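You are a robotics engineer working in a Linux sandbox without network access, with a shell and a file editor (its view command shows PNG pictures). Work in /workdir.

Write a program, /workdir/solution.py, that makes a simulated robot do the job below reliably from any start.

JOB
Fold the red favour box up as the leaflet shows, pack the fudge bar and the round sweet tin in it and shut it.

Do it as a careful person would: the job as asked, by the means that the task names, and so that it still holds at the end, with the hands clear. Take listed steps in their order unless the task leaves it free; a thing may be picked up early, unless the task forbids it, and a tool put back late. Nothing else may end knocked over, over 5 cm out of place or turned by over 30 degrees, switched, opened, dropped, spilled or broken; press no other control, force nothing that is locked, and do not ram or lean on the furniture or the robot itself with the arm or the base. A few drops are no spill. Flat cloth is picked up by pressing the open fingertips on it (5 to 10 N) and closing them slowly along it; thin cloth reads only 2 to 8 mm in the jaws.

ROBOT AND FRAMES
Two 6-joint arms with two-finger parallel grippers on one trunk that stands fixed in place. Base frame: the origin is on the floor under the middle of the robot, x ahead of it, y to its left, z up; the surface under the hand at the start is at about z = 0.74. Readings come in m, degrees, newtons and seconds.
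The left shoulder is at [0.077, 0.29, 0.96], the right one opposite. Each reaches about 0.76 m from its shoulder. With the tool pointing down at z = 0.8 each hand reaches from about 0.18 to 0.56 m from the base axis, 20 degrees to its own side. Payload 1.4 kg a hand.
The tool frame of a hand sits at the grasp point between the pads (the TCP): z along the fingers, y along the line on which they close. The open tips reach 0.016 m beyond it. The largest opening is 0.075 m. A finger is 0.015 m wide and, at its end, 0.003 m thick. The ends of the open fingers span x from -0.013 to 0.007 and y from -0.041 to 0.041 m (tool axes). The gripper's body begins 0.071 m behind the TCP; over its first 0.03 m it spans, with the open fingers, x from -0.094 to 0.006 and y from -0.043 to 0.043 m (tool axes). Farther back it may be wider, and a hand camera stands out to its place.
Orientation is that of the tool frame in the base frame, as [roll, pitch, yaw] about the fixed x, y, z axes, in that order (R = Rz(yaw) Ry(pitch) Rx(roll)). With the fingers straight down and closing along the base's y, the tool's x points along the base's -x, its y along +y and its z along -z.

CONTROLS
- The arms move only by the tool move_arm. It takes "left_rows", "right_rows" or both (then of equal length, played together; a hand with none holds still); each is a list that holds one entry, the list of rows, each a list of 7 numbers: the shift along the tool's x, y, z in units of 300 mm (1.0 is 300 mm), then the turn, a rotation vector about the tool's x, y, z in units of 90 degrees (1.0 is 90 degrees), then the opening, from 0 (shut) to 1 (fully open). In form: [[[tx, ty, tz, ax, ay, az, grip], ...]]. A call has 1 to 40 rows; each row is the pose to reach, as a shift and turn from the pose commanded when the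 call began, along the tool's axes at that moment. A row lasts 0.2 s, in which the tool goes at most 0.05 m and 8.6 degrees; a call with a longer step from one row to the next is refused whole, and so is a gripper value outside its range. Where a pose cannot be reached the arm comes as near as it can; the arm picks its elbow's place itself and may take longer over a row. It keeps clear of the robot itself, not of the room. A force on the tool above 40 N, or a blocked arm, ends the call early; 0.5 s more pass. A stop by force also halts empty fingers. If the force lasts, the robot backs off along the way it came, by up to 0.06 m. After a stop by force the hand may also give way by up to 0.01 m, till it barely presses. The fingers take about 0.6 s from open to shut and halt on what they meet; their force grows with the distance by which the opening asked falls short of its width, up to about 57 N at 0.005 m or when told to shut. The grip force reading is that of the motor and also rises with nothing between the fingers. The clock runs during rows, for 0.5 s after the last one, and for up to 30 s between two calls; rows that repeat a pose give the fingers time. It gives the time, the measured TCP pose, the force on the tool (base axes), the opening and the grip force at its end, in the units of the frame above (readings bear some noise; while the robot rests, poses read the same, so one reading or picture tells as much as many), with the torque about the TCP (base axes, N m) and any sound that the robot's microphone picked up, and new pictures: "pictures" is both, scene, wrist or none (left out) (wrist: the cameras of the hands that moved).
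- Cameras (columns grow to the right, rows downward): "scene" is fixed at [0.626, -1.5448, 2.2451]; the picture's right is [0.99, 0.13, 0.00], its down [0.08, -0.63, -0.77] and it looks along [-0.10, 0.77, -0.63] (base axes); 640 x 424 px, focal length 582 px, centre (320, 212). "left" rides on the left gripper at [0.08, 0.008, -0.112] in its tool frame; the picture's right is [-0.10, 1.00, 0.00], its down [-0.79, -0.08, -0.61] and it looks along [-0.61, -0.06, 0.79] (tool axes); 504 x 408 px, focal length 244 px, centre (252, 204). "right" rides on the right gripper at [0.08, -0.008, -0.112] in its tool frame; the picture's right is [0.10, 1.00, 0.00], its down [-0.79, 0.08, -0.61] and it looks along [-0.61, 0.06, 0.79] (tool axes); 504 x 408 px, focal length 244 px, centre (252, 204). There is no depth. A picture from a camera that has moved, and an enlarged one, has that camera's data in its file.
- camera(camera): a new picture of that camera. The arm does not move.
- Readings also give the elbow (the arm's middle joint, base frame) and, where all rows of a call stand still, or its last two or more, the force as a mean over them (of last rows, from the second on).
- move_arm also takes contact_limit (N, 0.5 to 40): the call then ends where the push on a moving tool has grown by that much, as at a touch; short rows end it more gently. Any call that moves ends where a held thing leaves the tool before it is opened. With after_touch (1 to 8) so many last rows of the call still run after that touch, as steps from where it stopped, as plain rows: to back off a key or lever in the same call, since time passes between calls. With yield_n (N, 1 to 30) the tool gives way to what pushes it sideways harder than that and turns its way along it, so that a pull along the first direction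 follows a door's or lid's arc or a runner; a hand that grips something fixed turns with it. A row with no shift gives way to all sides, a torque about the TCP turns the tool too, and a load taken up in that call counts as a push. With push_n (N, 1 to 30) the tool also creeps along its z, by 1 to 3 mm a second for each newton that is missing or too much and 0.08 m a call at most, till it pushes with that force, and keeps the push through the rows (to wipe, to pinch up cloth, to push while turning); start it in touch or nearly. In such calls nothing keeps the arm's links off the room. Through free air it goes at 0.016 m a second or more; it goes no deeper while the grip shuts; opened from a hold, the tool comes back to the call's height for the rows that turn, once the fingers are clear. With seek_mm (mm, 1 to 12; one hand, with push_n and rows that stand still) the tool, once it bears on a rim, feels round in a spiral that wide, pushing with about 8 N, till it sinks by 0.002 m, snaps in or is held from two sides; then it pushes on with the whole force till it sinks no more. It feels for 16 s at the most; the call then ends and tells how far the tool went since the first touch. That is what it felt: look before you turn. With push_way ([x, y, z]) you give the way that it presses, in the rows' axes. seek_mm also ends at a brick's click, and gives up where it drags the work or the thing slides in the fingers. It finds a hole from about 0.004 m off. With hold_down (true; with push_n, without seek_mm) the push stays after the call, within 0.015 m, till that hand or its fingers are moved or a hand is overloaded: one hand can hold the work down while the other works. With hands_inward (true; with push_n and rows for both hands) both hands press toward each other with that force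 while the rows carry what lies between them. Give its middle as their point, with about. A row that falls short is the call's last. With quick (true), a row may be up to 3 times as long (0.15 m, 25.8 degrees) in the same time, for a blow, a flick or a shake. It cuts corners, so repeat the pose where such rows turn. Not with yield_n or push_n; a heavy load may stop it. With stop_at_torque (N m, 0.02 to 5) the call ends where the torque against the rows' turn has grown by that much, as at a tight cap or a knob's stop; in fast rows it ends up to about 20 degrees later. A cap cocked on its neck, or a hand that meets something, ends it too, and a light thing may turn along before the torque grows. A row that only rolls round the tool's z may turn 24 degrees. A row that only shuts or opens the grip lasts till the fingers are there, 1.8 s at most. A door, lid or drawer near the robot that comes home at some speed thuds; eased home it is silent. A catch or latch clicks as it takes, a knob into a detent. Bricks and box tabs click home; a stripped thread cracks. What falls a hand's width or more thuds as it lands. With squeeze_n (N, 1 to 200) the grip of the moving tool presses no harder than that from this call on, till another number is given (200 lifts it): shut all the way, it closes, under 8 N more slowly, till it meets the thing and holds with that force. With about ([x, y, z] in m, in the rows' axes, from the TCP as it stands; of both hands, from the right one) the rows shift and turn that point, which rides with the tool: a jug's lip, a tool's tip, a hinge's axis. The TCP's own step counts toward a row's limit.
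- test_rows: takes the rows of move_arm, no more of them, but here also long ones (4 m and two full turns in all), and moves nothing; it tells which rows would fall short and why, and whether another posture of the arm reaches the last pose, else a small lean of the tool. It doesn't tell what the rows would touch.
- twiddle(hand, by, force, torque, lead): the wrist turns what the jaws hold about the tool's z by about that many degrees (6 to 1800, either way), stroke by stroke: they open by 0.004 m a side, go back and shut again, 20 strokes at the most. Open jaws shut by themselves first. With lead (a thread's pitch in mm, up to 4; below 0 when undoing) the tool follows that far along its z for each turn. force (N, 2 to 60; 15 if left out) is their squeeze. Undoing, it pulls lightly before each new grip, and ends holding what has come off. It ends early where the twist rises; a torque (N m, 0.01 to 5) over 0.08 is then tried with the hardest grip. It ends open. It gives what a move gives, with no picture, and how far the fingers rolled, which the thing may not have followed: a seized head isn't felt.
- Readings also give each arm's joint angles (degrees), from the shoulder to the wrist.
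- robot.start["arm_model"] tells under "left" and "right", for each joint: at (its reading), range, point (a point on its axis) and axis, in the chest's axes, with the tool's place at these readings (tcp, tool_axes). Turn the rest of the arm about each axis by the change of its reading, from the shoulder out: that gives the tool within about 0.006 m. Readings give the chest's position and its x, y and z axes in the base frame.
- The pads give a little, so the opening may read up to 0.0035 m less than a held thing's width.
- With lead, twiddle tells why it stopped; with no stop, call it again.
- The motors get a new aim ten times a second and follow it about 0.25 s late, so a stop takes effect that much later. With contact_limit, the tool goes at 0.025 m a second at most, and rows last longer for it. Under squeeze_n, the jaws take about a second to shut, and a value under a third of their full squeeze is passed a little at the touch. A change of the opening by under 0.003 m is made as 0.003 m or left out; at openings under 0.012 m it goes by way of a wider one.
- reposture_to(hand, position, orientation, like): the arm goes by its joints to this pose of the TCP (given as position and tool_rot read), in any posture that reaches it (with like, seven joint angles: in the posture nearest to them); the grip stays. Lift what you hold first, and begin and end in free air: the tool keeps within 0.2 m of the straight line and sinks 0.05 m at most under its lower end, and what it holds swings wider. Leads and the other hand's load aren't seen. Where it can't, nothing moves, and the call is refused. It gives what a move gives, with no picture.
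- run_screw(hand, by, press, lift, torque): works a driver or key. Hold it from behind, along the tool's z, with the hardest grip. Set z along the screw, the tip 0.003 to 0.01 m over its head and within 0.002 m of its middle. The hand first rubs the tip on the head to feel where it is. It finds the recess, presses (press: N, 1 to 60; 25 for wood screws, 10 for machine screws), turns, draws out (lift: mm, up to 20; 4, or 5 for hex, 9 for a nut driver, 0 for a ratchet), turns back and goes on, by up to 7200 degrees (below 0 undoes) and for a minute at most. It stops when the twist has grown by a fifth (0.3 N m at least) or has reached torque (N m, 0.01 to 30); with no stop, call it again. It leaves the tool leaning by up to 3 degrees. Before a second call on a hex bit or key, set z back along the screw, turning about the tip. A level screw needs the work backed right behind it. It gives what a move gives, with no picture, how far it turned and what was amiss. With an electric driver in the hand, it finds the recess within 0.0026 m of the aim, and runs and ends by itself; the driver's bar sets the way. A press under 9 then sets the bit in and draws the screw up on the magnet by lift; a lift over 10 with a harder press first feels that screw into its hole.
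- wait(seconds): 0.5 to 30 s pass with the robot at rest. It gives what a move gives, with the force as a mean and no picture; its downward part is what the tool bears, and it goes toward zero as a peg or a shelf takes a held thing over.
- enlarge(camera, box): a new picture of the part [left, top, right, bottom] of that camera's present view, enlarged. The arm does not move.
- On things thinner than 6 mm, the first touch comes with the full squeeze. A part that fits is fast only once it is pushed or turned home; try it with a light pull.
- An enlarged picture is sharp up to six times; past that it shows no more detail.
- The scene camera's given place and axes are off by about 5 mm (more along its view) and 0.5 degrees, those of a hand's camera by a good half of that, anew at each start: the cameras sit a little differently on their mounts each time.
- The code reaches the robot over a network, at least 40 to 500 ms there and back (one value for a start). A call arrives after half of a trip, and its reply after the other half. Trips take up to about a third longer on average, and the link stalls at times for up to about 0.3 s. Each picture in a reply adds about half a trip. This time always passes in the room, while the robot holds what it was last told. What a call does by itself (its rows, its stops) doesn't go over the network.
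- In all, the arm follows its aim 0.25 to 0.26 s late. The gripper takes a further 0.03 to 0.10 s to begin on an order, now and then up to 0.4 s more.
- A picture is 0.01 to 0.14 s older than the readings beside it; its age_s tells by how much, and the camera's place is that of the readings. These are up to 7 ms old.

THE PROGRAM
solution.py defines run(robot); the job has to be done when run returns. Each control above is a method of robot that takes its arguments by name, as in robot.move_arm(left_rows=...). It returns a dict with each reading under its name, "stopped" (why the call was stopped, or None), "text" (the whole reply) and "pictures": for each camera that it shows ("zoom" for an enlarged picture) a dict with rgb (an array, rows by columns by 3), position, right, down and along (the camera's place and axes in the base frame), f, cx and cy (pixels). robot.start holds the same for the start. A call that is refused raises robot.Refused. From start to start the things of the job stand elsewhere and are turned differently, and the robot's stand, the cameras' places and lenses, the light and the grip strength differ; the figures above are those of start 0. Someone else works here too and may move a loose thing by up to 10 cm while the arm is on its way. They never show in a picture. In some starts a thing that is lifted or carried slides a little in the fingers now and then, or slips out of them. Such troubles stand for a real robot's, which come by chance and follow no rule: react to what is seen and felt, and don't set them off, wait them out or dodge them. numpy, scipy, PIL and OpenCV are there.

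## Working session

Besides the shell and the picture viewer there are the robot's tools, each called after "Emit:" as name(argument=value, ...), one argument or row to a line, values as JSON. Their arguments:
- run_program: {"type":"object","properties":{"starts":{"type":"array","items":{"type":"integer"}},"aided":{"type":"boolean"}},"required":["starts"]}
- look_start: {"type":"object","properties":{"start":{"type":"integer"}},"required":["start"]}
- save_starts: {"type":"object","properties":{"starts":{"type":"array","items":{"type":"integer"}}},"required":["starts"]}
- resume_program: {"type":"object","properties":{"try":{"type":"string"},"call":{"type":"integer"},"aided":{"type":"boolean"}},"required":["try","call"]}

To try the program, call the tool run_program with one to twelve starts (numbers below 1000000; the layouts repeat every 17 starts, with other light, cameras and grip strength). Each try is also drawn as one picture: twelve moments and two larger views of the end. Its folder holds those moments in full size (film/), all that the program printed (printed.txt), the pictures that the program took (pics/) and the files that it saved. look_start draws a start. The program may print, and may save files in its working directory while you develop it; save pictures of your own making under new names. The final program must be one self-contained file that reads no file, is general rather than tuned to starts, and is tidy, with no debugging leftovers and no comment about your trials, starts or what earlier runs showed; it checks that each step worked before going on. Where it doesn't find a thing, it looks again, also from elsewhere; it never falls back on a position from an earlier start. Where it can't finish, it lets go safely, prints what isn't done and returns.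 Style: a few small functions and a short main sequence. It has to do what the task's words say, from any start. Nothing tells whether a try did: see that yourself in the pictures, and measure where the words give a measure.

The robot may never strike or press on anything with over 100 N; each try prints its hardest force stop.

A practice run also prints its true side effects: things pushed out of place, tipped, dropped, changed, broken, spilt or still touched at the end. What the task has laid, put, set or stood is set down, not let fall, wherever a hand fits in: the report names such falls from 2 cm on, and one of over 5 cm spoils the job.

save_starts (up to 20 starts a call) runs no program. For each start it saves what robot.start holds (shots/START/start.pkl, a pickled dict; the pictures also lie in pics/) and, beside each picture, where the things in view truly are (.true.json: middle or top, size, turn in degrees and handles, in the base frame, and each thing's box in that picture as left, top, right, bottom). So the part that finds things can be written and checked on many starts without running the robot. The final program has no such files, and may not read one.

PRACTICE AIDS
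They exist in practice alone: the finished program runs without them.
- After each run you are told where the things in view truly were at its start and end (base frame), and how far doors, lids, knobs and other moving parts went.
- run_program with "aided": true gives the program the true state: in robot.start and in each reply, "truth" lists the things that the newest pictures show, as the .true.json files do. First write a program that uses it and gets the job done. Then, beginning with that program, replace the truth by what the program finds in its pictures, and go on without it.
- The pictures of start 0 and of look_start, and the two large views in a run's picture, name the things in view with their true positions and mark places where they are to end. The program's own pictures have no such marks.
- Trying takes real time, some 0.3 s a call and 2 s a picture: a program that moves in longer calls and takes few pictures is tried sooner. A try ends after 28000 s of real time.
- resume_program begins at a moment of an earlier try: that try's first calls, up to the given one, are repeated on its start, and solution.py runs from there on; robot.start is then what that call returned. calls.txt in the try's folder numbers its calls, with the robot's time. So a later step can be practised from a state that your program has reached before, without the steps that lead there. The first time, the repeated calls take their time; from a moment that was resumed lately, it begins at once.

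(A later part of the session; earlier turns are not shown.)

Emit:
resume_program(
  try="053_start0",
  call=105,
  aided=true,
)

```text
start 0: the program ran to its end; ended at 164 s after 35 calls; force stops 0; side effects: favour front is still touched; favour left front ear is still touched; picture: runs/054_start0/film.png
truly, at the start (base frame, m): red favour box middle [0.265, 0.124, 0.741], turned -60.0 degrees; fudge bar middle [0.551, -0.088, 0.758], turned -94.0 degrees; red favour box inside top [0.269, 0.126, 0.743], turned -60.0 degrees; round sweet tin middle [0.655, -0.102, 0.759], turned -98.0 degrees; red favour box right inner wall middle [0.372, -0.059, 0.741], turned to 0.0 degrees (shut 90.0, open 0.0); red favour box right front ear middle [0.249, -0.042, 0.741], turned to -0.0 degrees (shut 90.0, open 0.0); red favour box right wall top middle [0.354, -0.029, 0.741], turned to 0.0 degrees (shut 90.0, open 0.0); red favour box right outer wall middle [0.336, 0.002, 0.741], turned to 0.0 degrees (shut 90.0, open 0.0); red favour box back wall middle [0.351, 0.174, 0.741], turned to -0.0 degrees (shut 90.0, open 0.0); red favour box right back ear middle [0.418, 0.057, 0.741], turned to 0.0 degrees (shut 90.0, open 0.0); red favour box front wall middle [0.18, 0.074, 0.741], turned to 0.0 degrees (shut 90.0, open 0.0); red favour box left back ear middle [0.282, 0.29, 0.741], turned to 0.0 degrees (shut 90.0, open 0.0); red favour box lid middle [0.435, 0.223, 0.741], turned to 0.0 degrees (shut 90.0, open 0.0); red favour box left outer wall middle [0.194, 0.246, 0.741], turned to 0.0 degrees (shut 90.0, open 0.0); red favour box right lid wing middle [0.497, 0.119, 0.741], turned to 0.0 degrees (shut 90.0, open 0.0); red favour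 box left lid wing middle [0.375, 0.328, 0.741], turned to 0.0 degrees (shut 90.0, open 0.0)
truly, at the end (base frame, m): red favour box middle [0.304, 0.147, 0.742], turned -46.0 degrees; fudge bar middle [0.559, -0.088, 0.758], turned -95.0 degrees; red favour box inside top [0.307, 0.15, 0.743], turned -46.0 degrees; round sweet tin middle [0.662, -0.105, 0.759], turned -99.0 degrees; red favour box front wall middle [0.252, 0.098, 0.773], turned to 80.7 degrees (shut 90.0, open 0.0); red favour box right front ear middle [0.345, 0.0, 0.772], turned to -1.0 degrees (shut 90.0, open 0.0); red favour box right outer wall middle [0.401, 0.045, 0.742], turned to -0.0 degrees (shut 90.0, open 0.0); red favour box right wall top middle [0.426, 0.019, 0.742], turned to -0.0 degrees (shut 90.0, open 0.0); red favour box right inner wall middle [0.45, -0.006, 0.742], turned to 0.0 degrees (shut 90.0, open 0.0); red favour box back wall middle [0.376, 0.216, 0.742], turned to -0.1 degrees (shut 90.0, open 0.0); red favour box right back ear middle [0.468, 0.117, 0.742], turned to 0.4 degrees (shut 90.0, open 0.0); red favour box left front ear middle [0.171, 0.202, 0.774], turned to 26.6 degrees (shut 90.0, open 0.0); red favour box left outer wall middle [0.207, 0.249, 0.742], turned to 0.3 degrees (shut 90.0, open 0.0); red favour box left wall top middle [0.182, 0.275, 0.742], turned to -0.0 degrees (shut 90.0, open 0.0); red favour box left back ear middle [0.282, 0.312, 0.742], turned to 0.3 degrees (shut 90.0, open 0.0); red favour box left lid wing middle [0.363, 0.372, 0.742], turned to 0.3 degrees (shut 90.0, open 0.0)
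truly, parts that move: red favour box right inner wall turns from 90 (shut) to 0 (open) degrees: 0 at the start, 0 to 0 on the way, 0 at the end; red favour box right front ear turns from 90 (shut) to 0 (open) degrees: -0 at the start, -12.2 to -0 on the way, -1 at the end; red favour box right wall top turns from 90 (shut) to 0 (open) degrees: 0 at the start, 0 to 0.1 on the way, -0 at the end; red favour box right outer wall turns from 90 (shut) to 0 (open) degrees: 0 at the start, 0 to 0.5 on the way, -0 at the end; red favour box back wall turns from 90 (shut) to 0 (open) degrees: -0 at the start, -0.1 to 0.8 on the way, -0.1 at the end; red favour box right back ear turns from 90 (shut) to 0 (open) degrees: 0 at the start, 0 to 0.5 on the way, 0.4 at the end; red favour box front wall turns from 90 (shut) to 0 (open) degrees: 0 at the start, 0 to 142.2 on the way, 80.7 at the end; red favour box left back ear turns from 90 (shut) to 0 (open) degrees: 0 at the start, 0 to 0.3 on the way, 0.3 at the end
```

```bash
cd /workdir/dev; W=120 ./last.sh | grep -v -E "^. [0-9]+ [0-9]+ "
```

```text
/workdir/runs/054_start0
. 106 end_front l 58 -74 42 e 2 2 -1 F 2 0 6 w2.9 [308 120 -75] fw:82 
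. 107 carry l 59 -49 42 e 2 6 0 F -1 2 0 w2.9 [289 142 -47] 
. 108 end_front l 61 -73 41 e -1 0 -1 F 1 0 11 w2.9  
! 111 look carry 168/173 49/53 128/187  d -1 1 0 lfe:0/41
. 112 end_front l 60 -72 41 e -1 0 -1 F 0 -1 10 w2.9  lfe:41 
. 113 carry l 63 -68 42 e 3 4 0 F 0 2 0 w2.9 [290 144 -45] lfe:43 
. 114 end_front l 64 -72 42 e -1 0 -1 F 3 0 8 w2.9  
! 117 look carry 167/174 45/53 128/186  d -1 0 0 lfe:0/44
. 118 let_go l 50 -80 93 e 5 -1 -1 F 0 0 -1 w39.7 [301 144 -46] lfe:30 
! 122 look hold 174/179 114/122 150/206  d -1 1 0 fw:81/82 lfe:0/29
! 126 look hold 195/224 114/120 85/116  d -1 0 0 lfe:0/29
. 127 hold r 55 -72 30 e 0 -1 -1 F 1 -1 3 w2.3 [302 143 -46] 
. 128 end_front r 58 -71 29 e 2 0 -1 F 2 -3 11 w2.3  
. 129 end_front r 56 -77 29 e 0 0 0 F 1 1 2 w2.3  fw:70 lfe:38 
. 131 end_front r 57 -81 26 e 1 1 0 F -1 2 1 w2.3 [305 142 -47] fw:60 lfe:45 
. 133 end_front r 59 -83 24 e 4 2 0 F 1 0 5 w2.3 [310 141 -48] fw:52 
. 135 end_front r 61 -87 21 e 5 1 0 F 0 4 1 w2.3 [312 139 -49] fw:45 lfe:54 
. 137 end_front r 59 -78 27 e 3 4 1 F 0 0 0 w2.3 [310 143 -48] fw:59 lfe:36 
. 139 end_front r 56 -65 31 e 0 6 1 F 0 -2 2 w2.3 [306 149 -46] fw:80 lfe:26 
MARK tip 140 t=164 [304 148 -46] fw:81 lfe:26
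```

```bash
cd /workdir/dev; cat > /tmp/t.py <<'E'
from ld import *
I=[]
for s,crop in((5,0),(2,0),(8,0)):
    st,t,V=load(looks(f'051_start{s}')[7]);v=V[0];im=v.rgb.copy();E=inv(t.camera(v,t.state))
    for x,z,c in((.15,.82,(255,255,0)),(.15,.79,(0,255,0)),(.15,.93,(0,255,255))):
        cv2.polylines(im,[np.int32(v.project(apply(E,[(-.1,-.47,z),(x,-.47,z),(x,.47,z),(-.1,.47,z)])))],0,c)
    I.append(np.uint8(255*(im/255)**.6))
grid(I,3,scale=.55)
E
./py /tmp/t.py
```

```text
(no output)
```

View /workdir/pics/z.png

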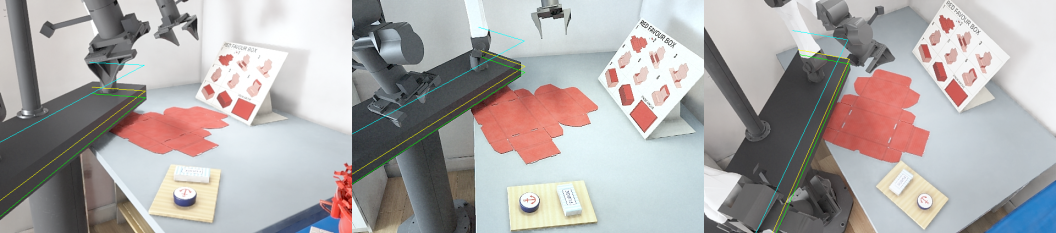

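```bash
cd /workdir/dev; cat > /tmp/t.py <<'E'
from ld import *
xs=np.arange(.08,.22,.002);zs=np.arange(.75,.95,.002);ys=np.arange(-.4,.4,.01)
G=np.stack(np.meshgrid(xs,ys,zs,indexing='ij'),-1).transpose(0,2,1,3).reshape(-1,len(ys),3);tot=0
for s in(0,2,3,5,7,8,10,11,12,13,15,16):
  H=0
  for f in looks(f'051_start{s}')[3:8]:
    st,t,V=load(f)
    for v in V:
        g=np.log(cv2.GaussianBlur(v.rgb.mean(2),(0,0),1)+15);m=norm(np.gradient(g),axis=0).clip(0,.04);P=apply(inv(t.camera(v,t.state)),G)
        H=H+np.nan_to_num(sample(m,v.project(P))*(P[...,2]>.05)).mean(1).reshape(len(xs),len(zs))
  H=H-cv2.GaussianBlur(H,(0,0),5);tot=tot+H;i,j=np.unravel_index(H.argmax(),H.shape);print(s,round(xs[i],3),round(zs[j],3),end=' | ')
pk=np.argwhere((tot==ndimage.maximum_filter(tot,7)));pk=sorted(pk,key=lambda p:-tot[tuple(p)])[:4];print([(round(xs[i],3).item(),round(zs[j],3).item(),round(float(tot[i,j]),2)) for i,j in pk])
E
./py /tmp/t.py
```

```text
0 0.166 0.794 | 2 0.158 0.794 | 3 0.162 0.792 | 5 0.166 0.794 | 7 0.16 0.856 | 8 0.164 0.794 | 10 0.162 0.794 | 11 0.166 0.75 | 12 0.166 0.864 | 13 0.162 0.792 | 15 0.166 0.8 | 16 0.172 0.842 | [(0.162, 0.792, 0.62), (0.162, 0.858, 0.58), (0.158, 0.774, 0.51), (0.194, 0.88, 0.24)]
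```

```bash
cd /workdir/dev; cat > /tmp/e.py <<'E'
from ed import *
sub('c','BEAM = np.array([(-0.2, -0.49, 0.82), (0.15, 0.49, 0.93)])\n','')
sub('c','norm(balls - balls.clip(*BEAM), axis=1), balls','balls')
sub('c',"from the other arm, the robot's beam and the room","from the other arm and the room")
sub('d','CELL = 0.005\n','TRUNK = np.array([[(-0.2, -0.49, 0.79), (0.165, 0.49, 0.865)], [(-0.2, -0.38, 0.865), (0.11, 0.38, 0.94)]])\nCELL = 0.005\n')
fn('d','''
    def gap(self, points):
        """How far these points are from what is on the table and from the robot's trunk."""
        return np.min([self.to_tall[cell_of(points)] + 0.2 * (points[..., 2] - TABLE),
                       *(self.gap_to(name, points) for name in self.things),
                       *(norm(points - points.clip(*block), axis=-1) for block in TRUNK)], 0)
''')
sub('b','np.linspace((0.09, -0.45, 0.88), (0.09, 0.45, 0.88), 25)','np.array([(x, y, 0.826) for x in (0.01, 0.07, 0.13) for y in np.linspace(-0.45, 0.45, 25)])')
sub('b','np.full(len(BEAM_BALLS), 0.065)','np.full(len(BEAM_BALLS), 0.052)')
fn('f','''
def crowding(rig, places, hands=()):
    """How badly the box, and hands at these points of its frame (mm), would lack room at each x, y and yaw."""
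    card = np.concatenate([apply(inv(rig.box) @ T, RIMS[name][0][::3]) for name, T in rig.panels().items()])
    poses = on_table(*places.T)
    gaps = [rig.room.gap(apply(poses, points)) for points in (card, *map(mm, hands))]
    gaps += [rig.room.to_edge[cell_of(apply(poses, 0.8 * PANELS["floor"].outline))]]
    return sum(((0.025 - gap.min(1)).clip(0) / 0.008)**2 for gap in gaps)


def free_place(rig, low, high, *hands):
    """An x, y and yaw for the box, in or near this range, that is close by and has room for hands at these points."""
    here, slack = rig.tracker.state[SLIDE], np.array([0.03, 0.05, 16])
    places = np.r_[[here], RANDOM.uniform(low - slack, high + slack, (5000, 3))]
    costs = crowding(rig, places, hands) + norm((places - places.clip(low, high)) / (0.01, 0.02, 5), axis=1)**2
    return places[(costs + norm((places - here) / (0.1, 0.1, 30), axis=1) + 0.5 * (places != here).any(1)).argmin()]


def way_to(rig, place):
    """Poses that lead the box to this x, y and yaw past the things round it; none if it is there."""
    here = rig.tracker.state[SLIDE]
    if (abs(place - here) < (0.008, 0.01, 3)).all():
        return []
    turns = (here + place) / 2 + RANDOM.normal(0, 0.3, (600, 3)) * (1, 1, 250) * norm((place - here) / (1, 1, 250))
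    ways = np.r_[np.linspace(here, turns, 6)[1:], np.linspace(turns, place, 6)[1:]]
    strides = norm(np.diff(ways, axis=0) / (0.01, 0.01, 2.5), axis=2)
    costs = sum(stride * (0.1 * stride + crowding(rig, places)) for stride, places in zip(strides, ways))
    return list(on_table(*ways[:, costs.argmin()].T))
''','free_place')
fn('f','''
def drag(arm, zone):
    """Slide and turn the flat blank into this zone under the open fingertips, stroke by stroke, as it follows only in part."""
    rig, place = arm.rig, free_place(arm.rig, *zone)
    attitudes = np.array([spin(Z, yaw) @ spin(Y, tilt) for yaw in range(0, 360, 15) for tilt in (165, 180, 195)])
    for _ in range(12):
        way = way_to(rig, place)
        if not way:
            return
        goal = [T for T in way if T is way[0] or abs(turn_of(inv(rig.box) @ T)[2]) < 22][-1]
        start, end = (blend(rig.box, goal, share) @ pose(mm(0, 40, 1.4)) for share in (0, 1.3))
        shift = (inv(start) @ end)[:3, 3]
        hands = tips_at((0, 0, 0), attitudes[attitudes[:, :3, :3] @ WRIST @ unit(shift) > 0.02])
        _, down, there = approach(arm, Step(start @ pose(0.03 * Z) @ hands, JAWS),
                                  *(Step(T @ hands, JAWS, -18 * Z, holding=True) for T in (start, end)))
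        arm.move(Step(down.pose, JAWS), down, there, Step(there.pose, JAWS), Step(pose(0.06 * Z) @ there.pose, JAWS), pace=0.012)
        rig.expect_box(goal)
        rig.look()
    raise Failed("the box does not follow the hand")
''')
fn('f','''
def carry(arm, zone):
    """Take the box by its front wall to a free place in this zone; once its walls are locked, just off the table."""
    rig, place = arm.rig, free_place(arm.rig, *zone)
    lift = pose(0.006 * Z * ("left outer wall" in rig.locked))
    for _ in range(3):
        if way_to(rig, place):
            hold(arm)
            way, grasp = [rig.box, *way_to(rig, place)], inv(rig.box) @ arm.goal
            arm.move(*(Step(lift @ T @ grasp) for T in way), Step(way[-1] @ grasp))
            rig.expect_box(way[-1])
            settle(arm)
            hold(arm)
            rig.look()
    if (abs(place - rig.tracker.state[SLIDE]) > (0.02, 0.025, 8)).any():
        raise Failed("the box does not follow the hand")
''')
fn('f','''
def tipping(holder, skew, tilt):
    """The move that tips the box about a line on the holding hand's side, skewed toward the lid."""
    edge = 245 if holder.rig.angle(f"{holder.hand} outer wall") < 20 else 108
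    pivot = holder.rig.box @ pose(mm(holder.side * edge, 60, 0), skew * Z)
    return pose(0.002 * Z) @ pivot @ spin(Y, holder.side * tilt) @ inv(pivot)


def slip_under(arm, steps, tip):
    """Make these steps while the other hand tips the box."""
    level = arm.other.goal
    arm.other.move(Step(tip @ level))
    arm.move(*steps, pace=0.012)
    arm.other.move(Step(level), pace=0.008)
''','slip_under')
sub('g','steps[:2], 0, 13 if "front wall" in rig.known else 9)','steps[:2], tipping(arm.other, 0, 13 if "front wall" in rig.known else 9))')
sub('g','''        return step._replace(pose=step.pose @ pose(-back * Z))

    def low(x):
        return one_finger(apply(rig.box, mm(x, 292, 14)), Z, JAWS, 0 * Z, rig.panels({"back wall": 12}), 32)

    start, rest = rig.angle("back wall"), rest_after(far)
    steps = [*map(fork, np.linspace(start + 8, far, 6)), fork((far + rest) / 2, 2), fork(rest - 8, 0), fork(rest - 8, 0, 0.06)]
''','''
    def low(x):
        return one_finger(apply(rig.box, mm(x, 294, 22)), Z, JAWS, 0 * Z, rig.panels(moved=tip), 35)

    start, rest = rig.angle("back wall"), rest_after(far)
    hold(rig.right)
    tip = tipping(rig.right, 28, 17)
    steps = [*map(fork, np.linspace(start + 12, far, 6)), fork((far + rest) / 2, 2), fork(rest - 8, 0), fork(rest - 8, 0, -125)]
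''')
sub('g','def fork(angle, give=12, back=0)','def fork(angle, give=12, x=-62)')
sub('g','''        step = one_finger(apply(tuck, mm(-62, 288, 0)), tuck''','''        return one_finger(apply(tuck, mm(x, 290, 0)), tuck''')
sub('g','''        hold(rig.right)
        steps = approach(rig.left, low(-115), low(-62), *steps)
        slip_under(rig.left, steps[:2], 28, 17)
''','''        steps = approach(rig.left, low(-110), low(-55), fork(11, 0), *steps)
        slip_under(rig.left, steps[:3], tip)
''')
sub('g','fork(start - 7, 0, 0.06)','fork(start - 7, 0, -120)')
sub('g','''    arm, yaw = rig.left, turn_of(rig.box)[2]
''','''    arm = rig.left
''')
sub('g','''        nearest, farthest = np.interp(yaw, (-60, -10), (0.345, 0.29)), np.interp(yaw, (-90, -70), (0.38, 0.425))
        drag(arm, free_place(rig, (nearest, 0.04, yaw), (farthest, 0.26, yaw)))
''','''        drag(arm, PINCH_ZONE)
''')
sub('g','WALL_ZONE = (0.295, -0.06, -60), (0.355, 0.23, -44), (-130, 370, 90), (-250, 330, 140)','''PINCH_ZONE = (0.335, 0.04, -88), (0.395, 0.26, -25), (-150, -70, 60)
WALL_ZONE = (0.295, -0.06, -76), (0.355, 0.23, -46), (-225, -55, 100), (-245, 335, 70), (-330, 260, 110)''')
s=open('pl.py').read()
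s=s.replace("((np.interp(yaw,(-60,-10),(.345,.29)),.04,yaw),(np.interp(yaw,(-90,-70),(.38,.425)),.26,yaw))","PINCH_ZONE").replace("r.expect_box(free_place(r,*z));","p=free_place(r,*z);W=way_to(r,p);w=min([1]+[room.gap(apply(B@inv(r.box)@T,RIMS[n][0])).min() for B in W for n,T in r.panels().items()]);r.expect_box(on_table(*p));PL.setdefault(s,[]).append(p);").replace("+''.join(f' h","+f' w{w*1000:.0f}'*bool(w<.012)+''.join(f' h").replace("I=[]","I=[];PL={}").replace("g<.03","g<.02").replace("v<.03","v<.02")
open('pl.py','w').write(s+"pickle.dump(PL,open('/tmp/pl.pkl','wb'))\n")
s=open('dry.py').read().replace("norm(b-b.clip(*BEAM),axis=1)","arm.rig.room.gap(b)");open('dry.py','w').write(s)
E
./py /tmp/e.py; ./py pl.py | cut -d'|' -f1-4; cat > /tmp/t.py <<'E'
import bw,dry
from bw import *
PL=pickle.load(open('/tmp/pl.pkl','rb'))
def f1(p): r=ra(p);ratchet_front(r.left);scoop_front(r.left)
def f2(p): r=ra(p);scoop_front(r.left);LOG.clear();bend_front(r.left,(90,3),(115,5),(143,12))
def b1(p): r=ra(p,fw=80);lift_far_end(r,76)
def b2(p): r=ra(p,fw=80,bw=32);lift_far_end(r,128)
for s in map(int,sys.argv[1:]):
    bw.ROOM=room_of(s);print(s,end=' ')
    for f,k in((f1,0),(f2,1),(b1,1),(b2,2)):
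        c=cost(f,PL[s][k]);print(f.__name__,*[f'{i}{n[:4]}:'+''.join(f'{k}{v:.0f}' for k,v in zip('jch',c) if v>12) for i,(n,c,q) in enumerate(LOG) if c.max()>12],end=' | ')
    print()
E
./py /tmp/t.py 0 2 3 5 7 >/tmp/a & ./py /tmp/t.py 8 10 11 12 13 > /tmp/b; wait; cat /tmp/a /tmp/b
```

```text
0 [ 26.9  12.4 -59.9] | 33 12 -75 g13 | 31 14 -76 | 35 13 -86 
2 [ 26.5  24.7 -28.5] | 35 24 -26 | 35 23 -75 | 35 21 -87 
3 [ 28.4  -6.  -72.2] | 34 4 -76 | 34 4 -76 | 35 4 -87 
5 [ 26.5  24.8 -32. ] | 33 20 -96 g17 w11 | 29 17 -84 g17 | 33 18 -97 g16 h19 
7 [ 27.7  19.9 -77.8] | 33 21 -82 | 33 20 -78 | 35 20 -86 
8 [31.4 19.3 -6.6] | 33 24 -89 | 31 24 -76 | 35 22 -94 
10 [ 26.4  14.9 -37. ] | 33 10 -62 g18 | 30 13 -78 | 34 12 -86 
11 [ 36.2  19.7 -89.1] | 36 20 -89 | 35 19 -77 | 35 19 -87 
12 [ 44.6  22.4 -76.1] | 40 22 -71 | 36 20 -78 | 35 20 -87 
13 [ 35.3  25.5 -61.7] | 35 24 -58 | 35 24 -62 | 35 21 -86 
15 [ 34.8  24.4 -38.2] | 35 23 -42 | 35 17 -60 | 35 17 -87 
16 [ 41.4  21.3 -58.4] | 40 22 -60 | 36 23 -59 | 36 21 -86 
0 f1 11scoo:h126 12scoo:h190 | f2 | b1 5slip:c277 6slip:c269 7slip:c23 14lift:c23 | b2 4lift:c21h17 5lift:c13 | 
2 f1 | f2 2bend:j35 | b1 5slip:c24h139 6slip:c273 7slip:c13 14lift:c13 23lift:h16 | b2 | 
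3 f1 12scoo:h22 | f2 2bend:j10000 | b1 | b2 | 
5 f1 0ratc:h770 1ratc:h770 2ratc:h770 3ratc:h26 10ratc:h179 11scoo:h2151 12scoo:h2151 13scoo:h27 14scoo:h21 | f2 | b1 1hold:h263 2hold:h223 3bend:h51 5slip:c251 6slip:c252 8slip:h51 9let_:h51 10let_:h68 | b2 9pin:j16 20lift:j16 | 
7 f1 11scoo:h77 12scoo:h124 | f2 | b1 5slip:c270 6slip:c261 7slip:c278 14lift:c278 15lift:c13h12 23lift:h81 | b2 4lift:h151 5lift:c13 11lift:j14 | 
8 f1 0ratc:h29 1ratc:h29 2ratc:h29 11scoo:h1037 12scoo:h834 | f2 | b1 5slip:c279 6slip:c270 7slip:c21h93 14lift:c21h93 | b2 5lift:h34 9pin:j29 10pin:j14 19lift:j30 20lift:j29 | 
10 f1 11scoo:h146 12scoo:h211 | f2 | b1 5slip:c272 6slip:c266 7slip:c234h54 14lift:c234h54 23lift:h116 | b2 4lift:h50 | 
11 f1 | f2 2bend:j41 | b1 | b2 | 
12 f1 | f2 2bend:j10000 | b1 | b2 | 
13 f1 | f2 | b1 6slip:c298 | b2 | 
```

```bash
cd /workdir/dev; cat > /tmp/t.py <<'E'
from ld import *
R=pickle.load(open('rooms.pkl','rb'))
sift=cv2.SIFT_create()
for s in(0,5,7,8,10,2):
    st,t,V=load(looks(f'051_start{s}')[7]);a,b=V[0],V[1];Ea,Eb=(t.camera(v,t.state) for v in(a,b));B=on_table(*LAY[s])
    ra,rb=(cv2.GaussianBlur(np.float32(v.red),(0,0),1.5) for v in(a,b))
    U,W=np.meshgrid(np.linspace(-.2,.2,80),np.linspace(.01,.2,40))
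    def pts(p): 
        d,yaw,lean=p;return apply(B@pose((0,d,0),yaw*Z),np.stack([U,W*sin(lean),W*cos(lean)],-1))
    def sc(p):
        P=pts(p);x,y=rectify(a,Ea,ra,P),rectify(b,Eb,rb,P);m=np.isfinite(x+y);return (x*y)[m].sum()/(np.maximum(x,y)[m].sum()+40)
    C=RANDOM.uniform((.3,-45,5),(.55,45,40),(5000,3));S=np.array([sc(p) for p in C])
    for k in(1,.5,.2):
        C=C[np.argsort(-S)[:10]].repeat(80,0)+RANDOM.normal(0,k,(800,3))*(.01,3,3);S=np.array([sc(p) for p in C])
    p=C[S.argmax()];P=pts(p);tt=R[s]['to_tall'][cell_of(P[0,10:71:10])]
    print(s,p*(100,1,1),round(S.max(),2),'to_tall at foot',tt*1000)
E
./py /tmp/t.py
```

```text
0 [39.9 10.1 26.5] 0.76 to_tall at foot [-18.  -11.2 -15.8 -14.1 -14.1  -7.1  25.5]
5 [ 35.5 -20.2  31.2] 0.8 to_tall at foot [-28.3 -35.4 -39.1 -21.2  -5.    7.1 -14.1]
7 [43.2 27.7 21.6] 0.76 to_tall at foot [ -5.  -11.2   5.   51.5 104.  154.  207. ]
8 [28.6 55.2 43.3] 0.73 to_tall at foot [306.5 254.7 208.9 156.2 107.   55.9  14.1]
10 [35.  -4.7 28. ] 0.77 to_tall at foot [ -5.  -18.  -14.1 -10.  -11.2  -7.1  -7.1]
2 [ 48.4 -31.1  13.4] 0.6 to_tall at foot [-10.   -7.1  -5.   15.  -10.  -10.  -20. ]
```

```bash
cd /workdir/dev; cat > /tmp/e.py <<'E'
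from ed import *
sub('d','np.zeros((4, *PLAN','np.zeros((5, *PLAN')
sub('d','self.to_edge = self.to_tall = np.ones','self.to_edge = self.to_tall = self.lean = np.ones')
sub('d','iterations=4), pale\n            self.votes[:3]','iterations=4), pale, view.red\n            self.votes[:4]')
sub('d','self.votes[3] +=','self.votes[4] +=')
sub('d','seen, bare, pale, rims = self.votes','seen, bare, pale, red, rims = self.votes')
sub('d','''        """Draw the plan from the pictures that have been counted."""''','''        """Draw the plan from the pictures that have been counted. Of the tall things, the leaflet has red on it and leans back."""''')
sub('d','''(bare | board, ~tall))
''','''(bare | board, ~tall))
        self.lean = 0.48 * (CELL * ndimage.distance_transform_edt(bare | board | (red <= 0.3 * seen)) < self.to_tall + 0.07)
''')
sub('d','+ 0.2 * (points','+ self.lean[cell_of(points)] * (points')
sub('harness.py','things=rig.room.things,','things=rig.room.things,lean=np.float16(rig.room.lean),')
sub('g','''    def scoop(height, out, jaws, above=0):
        hand = pose(mm(0, out, above), -15 * X) @''','''    def scoop(height, out, jaws, roll=-15):
        hand = pose(mm(0, out, 0), roll * X) @''')
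sub('g','''    arm.travel(scoop(14, 28, JAWS, 50))
    arm.move(scoop(14, 28, JAWS))''','''    arm.travel(scoop(60, 31, JAWS, 0))
    arm.move(scoop(8, 31, JAWS, -4))''')
sub('g','scoop(14, 30, 0.045)','scoop(10, 32, 0.045, -8)')
s=open('rm.py').read().replace('sc,bare,tall=room.debug;','sc=0;bare=room.to_edge>0;').replace('seen,b,p,_=','seen,b,p,_,_=').replace("255*(room.to_tall<0)","255*(room.to_tall<0)+200*room.lean").replace("/tmp/rooms.pkl","rooms.pkl").replace("    print(s,o,","    0 and print(s,o,").replace("pickle.dump(R,","[r.pop('votes') for r in R.values()];pickle.dump(R,");open('rm.py','w').write(s)
s=open('pl.py').read().replace('/tmp/rooms.pkl','rooms.pkl');open('pl.py','w').write(s)
E
./py /tmp/e.py; ./py rm.py; cp ../pics/z.png ../pics/rm.png; cat > pc.py <<'E'
import bw,dry
from bw import *
PL=pickle.load(open('/tmp/pl.pkl','rb'))
def f1(p): r=ra(p);ratchet_front(r.left);scoop_front(r.left)
def f2(p): r=ra(p);scoop_front(r.left);LOG.clear();bend_front(r.left,(90,3),(115,5),(143,12))
def b1(p): r=ra(p,fw=80);lift_far_end(r,76)
def b2(p): r=ra(p,fw=80,bw=32);lift_far_end(r,128)
for s in map(int,sys.argv[1:]):
    bw.ROOM=room_of(s);print(s,end=' ')
    for f,k in((f1,0),(f2,1),(b1,1),(b2,2)):
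        c=cost(f,PL[s][k]);print(f.__name__,*[f'{i}{n[:4]}:'+''.join(f'{k}{v:.0f}' for k,v in zip('jch',c) if v>20) for i,(n,c,q) in enumerate(LOG) if c.max()>20],end=' | ')
    print()
E
./py pl.py | cut -d'|' -f1-4 | head -7; ./py pc.py 0 2 5 >/tmp/a & ./py pc.py 7 8 10 13 > /tmp/b; wait; cat /tmp/a /tmp/b
```

```text
0 [ 26.9  12.4 -59.9] | 33 12 -75 g16 | 32 12 -73 | 35 13 -86 
2 [ 26.5  24.7 -28.5] | 35 25 -42 | 33 23 -68 | 34 21 -86 
3 [ 28.4  -6.  -72.2] | 34 4 -76 | 34 4 -76 | 35 4 -87 
5 [ 26.5  24.8 -32. ] | 33 20 -96 g20 w12 | 29 23 -81 g5 w5 | 34 22 -101 
7 [ 27.7  19.9 -77.8] | 33 23 -89 g19 | 31 20 -75 | 35 20 -86 
8 [31.4 19.3 -6.6] | 33 24 -89 | 30 23 -77 | 35 22 -94 
10 [ 26.4  14.9 -37. ] | 32 10 -59 | 32 12 -72 | 34 12 -86 
0 f1 | f2 | b1 6slip:h116 | b2 | 
2 f1 | f2 | b1 | b2 | 
5 f1 0ratc:h770 1ratc:h770 2ratc:h770 3ratc:h26 10ratc:h179 11scoo:h1037 12scoo:h827 13scoo:h27 14scoo:h21 | f2 | b1 1hold:h35 2hold:h21 5slip:c261 6slip:c259 7slip:h47 14lift:h47 | b2 19lift:j26 | 
7 f1 11scoo:h34 12scoo:h28 | f2 | b1 5slip:h135 | b2 | 
8 f1 0ratc:h29 1ratc:h29 2ratc:h29 11scoo:h69 12scoo:h58 | f2 | b1 5slip:h95 6slip:c20 | b2 9pin:j29 19lift:j30 20lift:j29 | 
10 f1 12scoo:h152 | f2 | b1 5slip:h122 6slip:h69 | b2 | 
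13 f1 | f2 | b1 6slip:c280 7slip:h26 14lift:h26 | b2 | 
```

```bash
cd /workdir/dev; cat > /tmp/t.py <<'E'
import bw,dry
from bw import *
PL=pickle.load(open('/tmp/pl.pkl','rb'));I=[]
def px(p): return np.int32(((np.array([.8,.62])-p[...,:2])/.002)[...,::-1])
for s in(0,5,13):
    room=bw.ROOM=room_of(s);r=ra(PL[s][1],fw=80);P=r.panels();lift_far_end(r,76)
    G=np.stack(np.meshgrid(.8-.002*np.arange(340),.62-.002*np.arange(400),[TABLE+.005],indexing='ij'),-1)[:,:,0]
    im=np.uint8(np.stack([100*(room.to_tall[cell_of(G)]<0)+100*(room.gap(G+.1*Z)<0),50*(room.to_edge[cell_of(G)]>0)+60*room.lean[cell_of(G)],255*(room.gap_to('board',G)<0)],-1)).copy()
    for n,T in P.items(): cv2.polylines(im,[px(apply(T,PANELS[n].outline))],1,(255,255,255))
    for k,c in((5,(255,255,0)),(6,(0,255,255))):
        L=link_poses('left',LOG[k][2]);B=hull(L,JAWS);T=inv(r.box)@L[-1];g=room.gap(B)-BALL_RADIUS;print(s,k,T[:3,2]*10,T[:3,0]*10,LOG[k][2],g.min().round(3),apply(inv(r.box),B[g.argmin()])*1000,((B[:,2]-BALL_RADIUS).min()-TABLE).round(3))
        for b,q in zip(B,BALL_RADIUS): cv2.circle(im,px(b).tolist(),int(q/.002),c)
    I.append(im)
from ld import grid
grid(I,3)
E
./py /tmp/t.py
```

```text
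0 5 [ 4.4  7.4 -5. ] [ 8.7 -4.8  0.6] [ 13.5  45.5 119.1 -41.6  23.4 -79.4] 0.024 [-220.   273.8   46.4] 0.023
0 6 [ 9.3  1.8 -3.1] [ 0.3 -8.9 -4.5] [ 13.   59.1  86.   -3.4  66.8 -12.8] 0.003 [-131.3  345.9   67.7] 0.021
5 5 [-2.8  8.2 -5. ] [ 9.5  1.6 -2.6] [  8.2  41.7 123.5 -43.7 -16.8 -82.3] 0.018 [-115.1  287.4   26. ] 0.023
5 6 [ 3.4  8.  -5. ] [ 8.3 -5.  -2.4] [ 13.9  44.7 115.9 -37.4  23.8 -59.1] 0.02 [-155.6  272.6   72.2] 0.023
13 5 [ 7.6  5.7 -3.1] [ 4.4 -8.  -4. ] [ 35.7  54.  103.8 -34.4  55.9 -36.1] 0.024 [-158.8  301.4   44.2] 0.021
13 6 [ 4.1  7.6 -5. ] [ 8.3 -5.4 -1.5] [ 22.6  46.5 113.4 -37.9  19.5 -68.2] 0.044 [-148.5  272.8  117. ] 0.023
```

View /workdir/pics/z.png

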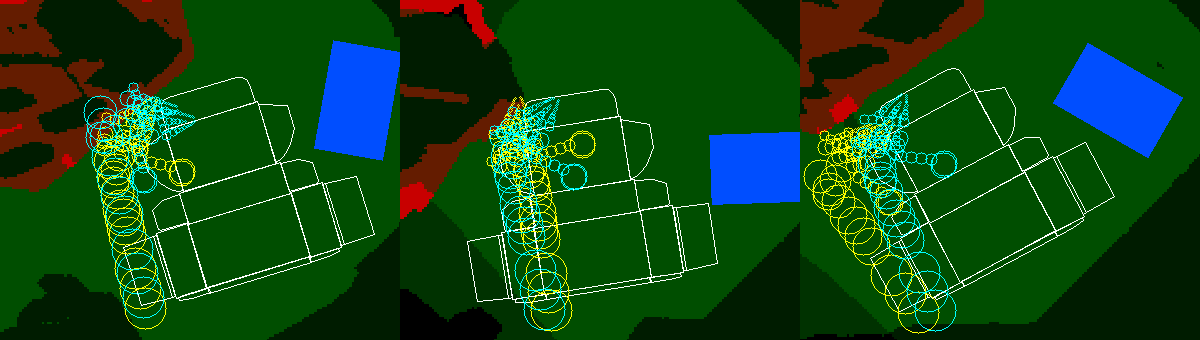

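```bash
cd /workdir/dev; cat > /tmp/e.py <<'E'
from ed import *
sub('d','(red <= 0.3 * seen)) < self.to_tall + 0.07)','(red <= 0.15 * seen)) < self.to_tall + 0.13)')
sub('c','+= 200 * (gaps','+= 600 * (gaps')
sub('g','(-245, 335, 70), (-330, 260, 110)','(-190, 355, 70), (-290, 320, 120)')
E
./py /tmp/e.py; ./py rm.py; ./py pl.py | cut -d'|' -f1-4 | head -10; ./py pc.py 0 2 5 >/tmp/a & ./py pc.py 7 8 10 13 > /tmp/b; wait; cat /tmp/a /tmp/b
```

```text
0 [ 26.9  12.4 -59.9] | 33 12 -75 g16 | 32 11 -72 | 35 12 -87 
2 [ 26.5  24.7 -28.5] | 35 25 -42 | 33 23 -68 | 34 21 -86 
3 [ 28.4  -6.  -72.2] | 34 4 -76 | 34 4 -76 | 35 4 -87 
5 [ 26.5  24.8 -32. ] | 33 20 -96 g20 w12 | 29 23 -81 g5 w5 | 34 21 -97 g19 
7 [ 27.7  19.9 -77.8] | 33 23 -89 g19 | 31 20 -75 | 35 20 -86 
8 [31.4 19.3 -6.6] | 33 24 -89 | 30 23 -77 | 35 22 -94 
10 [ 26.4  14.9 -37. ] | 32 10 -59 | 32 12 -72 | 34 12 -86 
11 [ 36.2  19.7 -89.1] | 36 20 -89 | 35 19 -77 | 35 19 -87 
12 [ 44.6  22.4 -76.1] | 40 22 -71 | 36 20 -78 | 35 20 -87 
13 [ 35.3  25.5 -61.7] | 35 24 -58 | 34 20 -62 | 35 21 -86 
0 f1 | f2 | b1 5slip:c27 6slip:h133 | b2 | 
2 f1 | f2 | b1 | b2 | 
5 f1 0ratc:h770 1ratc:h770 2ratc:h770 3ratc:h26 10ratc:h179 11scoo:h1037 12scoo:h827 13scoo:h27 14scoo:h21 | f2 | b1 1hold:h35 2hold:h21 5slip:c30 6slip:c738 | b2 | 
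7 f1 11scoo:h34 12scoo:h28 | f2 | b1 5slip:h135 | b2 | 
8 f1 0ratc:h29 1ratc:h29 2ratc:h29 11scoo:h69 12scoo:h58 | f2 | b1 5slip:h95 6slip:c20 | b2 9pin:j29 19lift:j30 20lift:j29 | 
10 f1 12scoo:h152 | f2 | b1 5slip:h122 6slip:h69 | b2 | 
13 f1 | f2 | b1 | b2 | 
```

```bash
cd /workdir && ls dev dev/src && wc dev/src/*.py
```

```text
dev:
base.py
bw.py
dbg.py
dry.py
ed.py
exp.py
go.py
harness.py
last.sh
lay.py
ld.py
logs
map.py
mapshow.py
old
pc.py
pl.py
py
rect.py
rm.py
rooms.pkl
sim.py
src
t.py
t2.py
two
util.py
v1.py

dev/src:
a_geom.py
b_vision.py
c_motion.py
d_room.py
e_rig.py
f_handling.py
g_folding.py
h_main.py
  229  1386  9586 dev/src/a_geom.py
  268  1779 14412 dev/src/b_vision.py
  258  1444 12753 dev/src/c_motion.py
  132   921  7317 dev/src/d_room.py
  175   917  8164 dev/src/e_rig.py
  207  1341 10195 dev/src/f_handling.py
  320  2004 15251 dev/src/g_folding.py
  101   491  4244 dev/src/h_main.py
 1690 10283 81922 total
```

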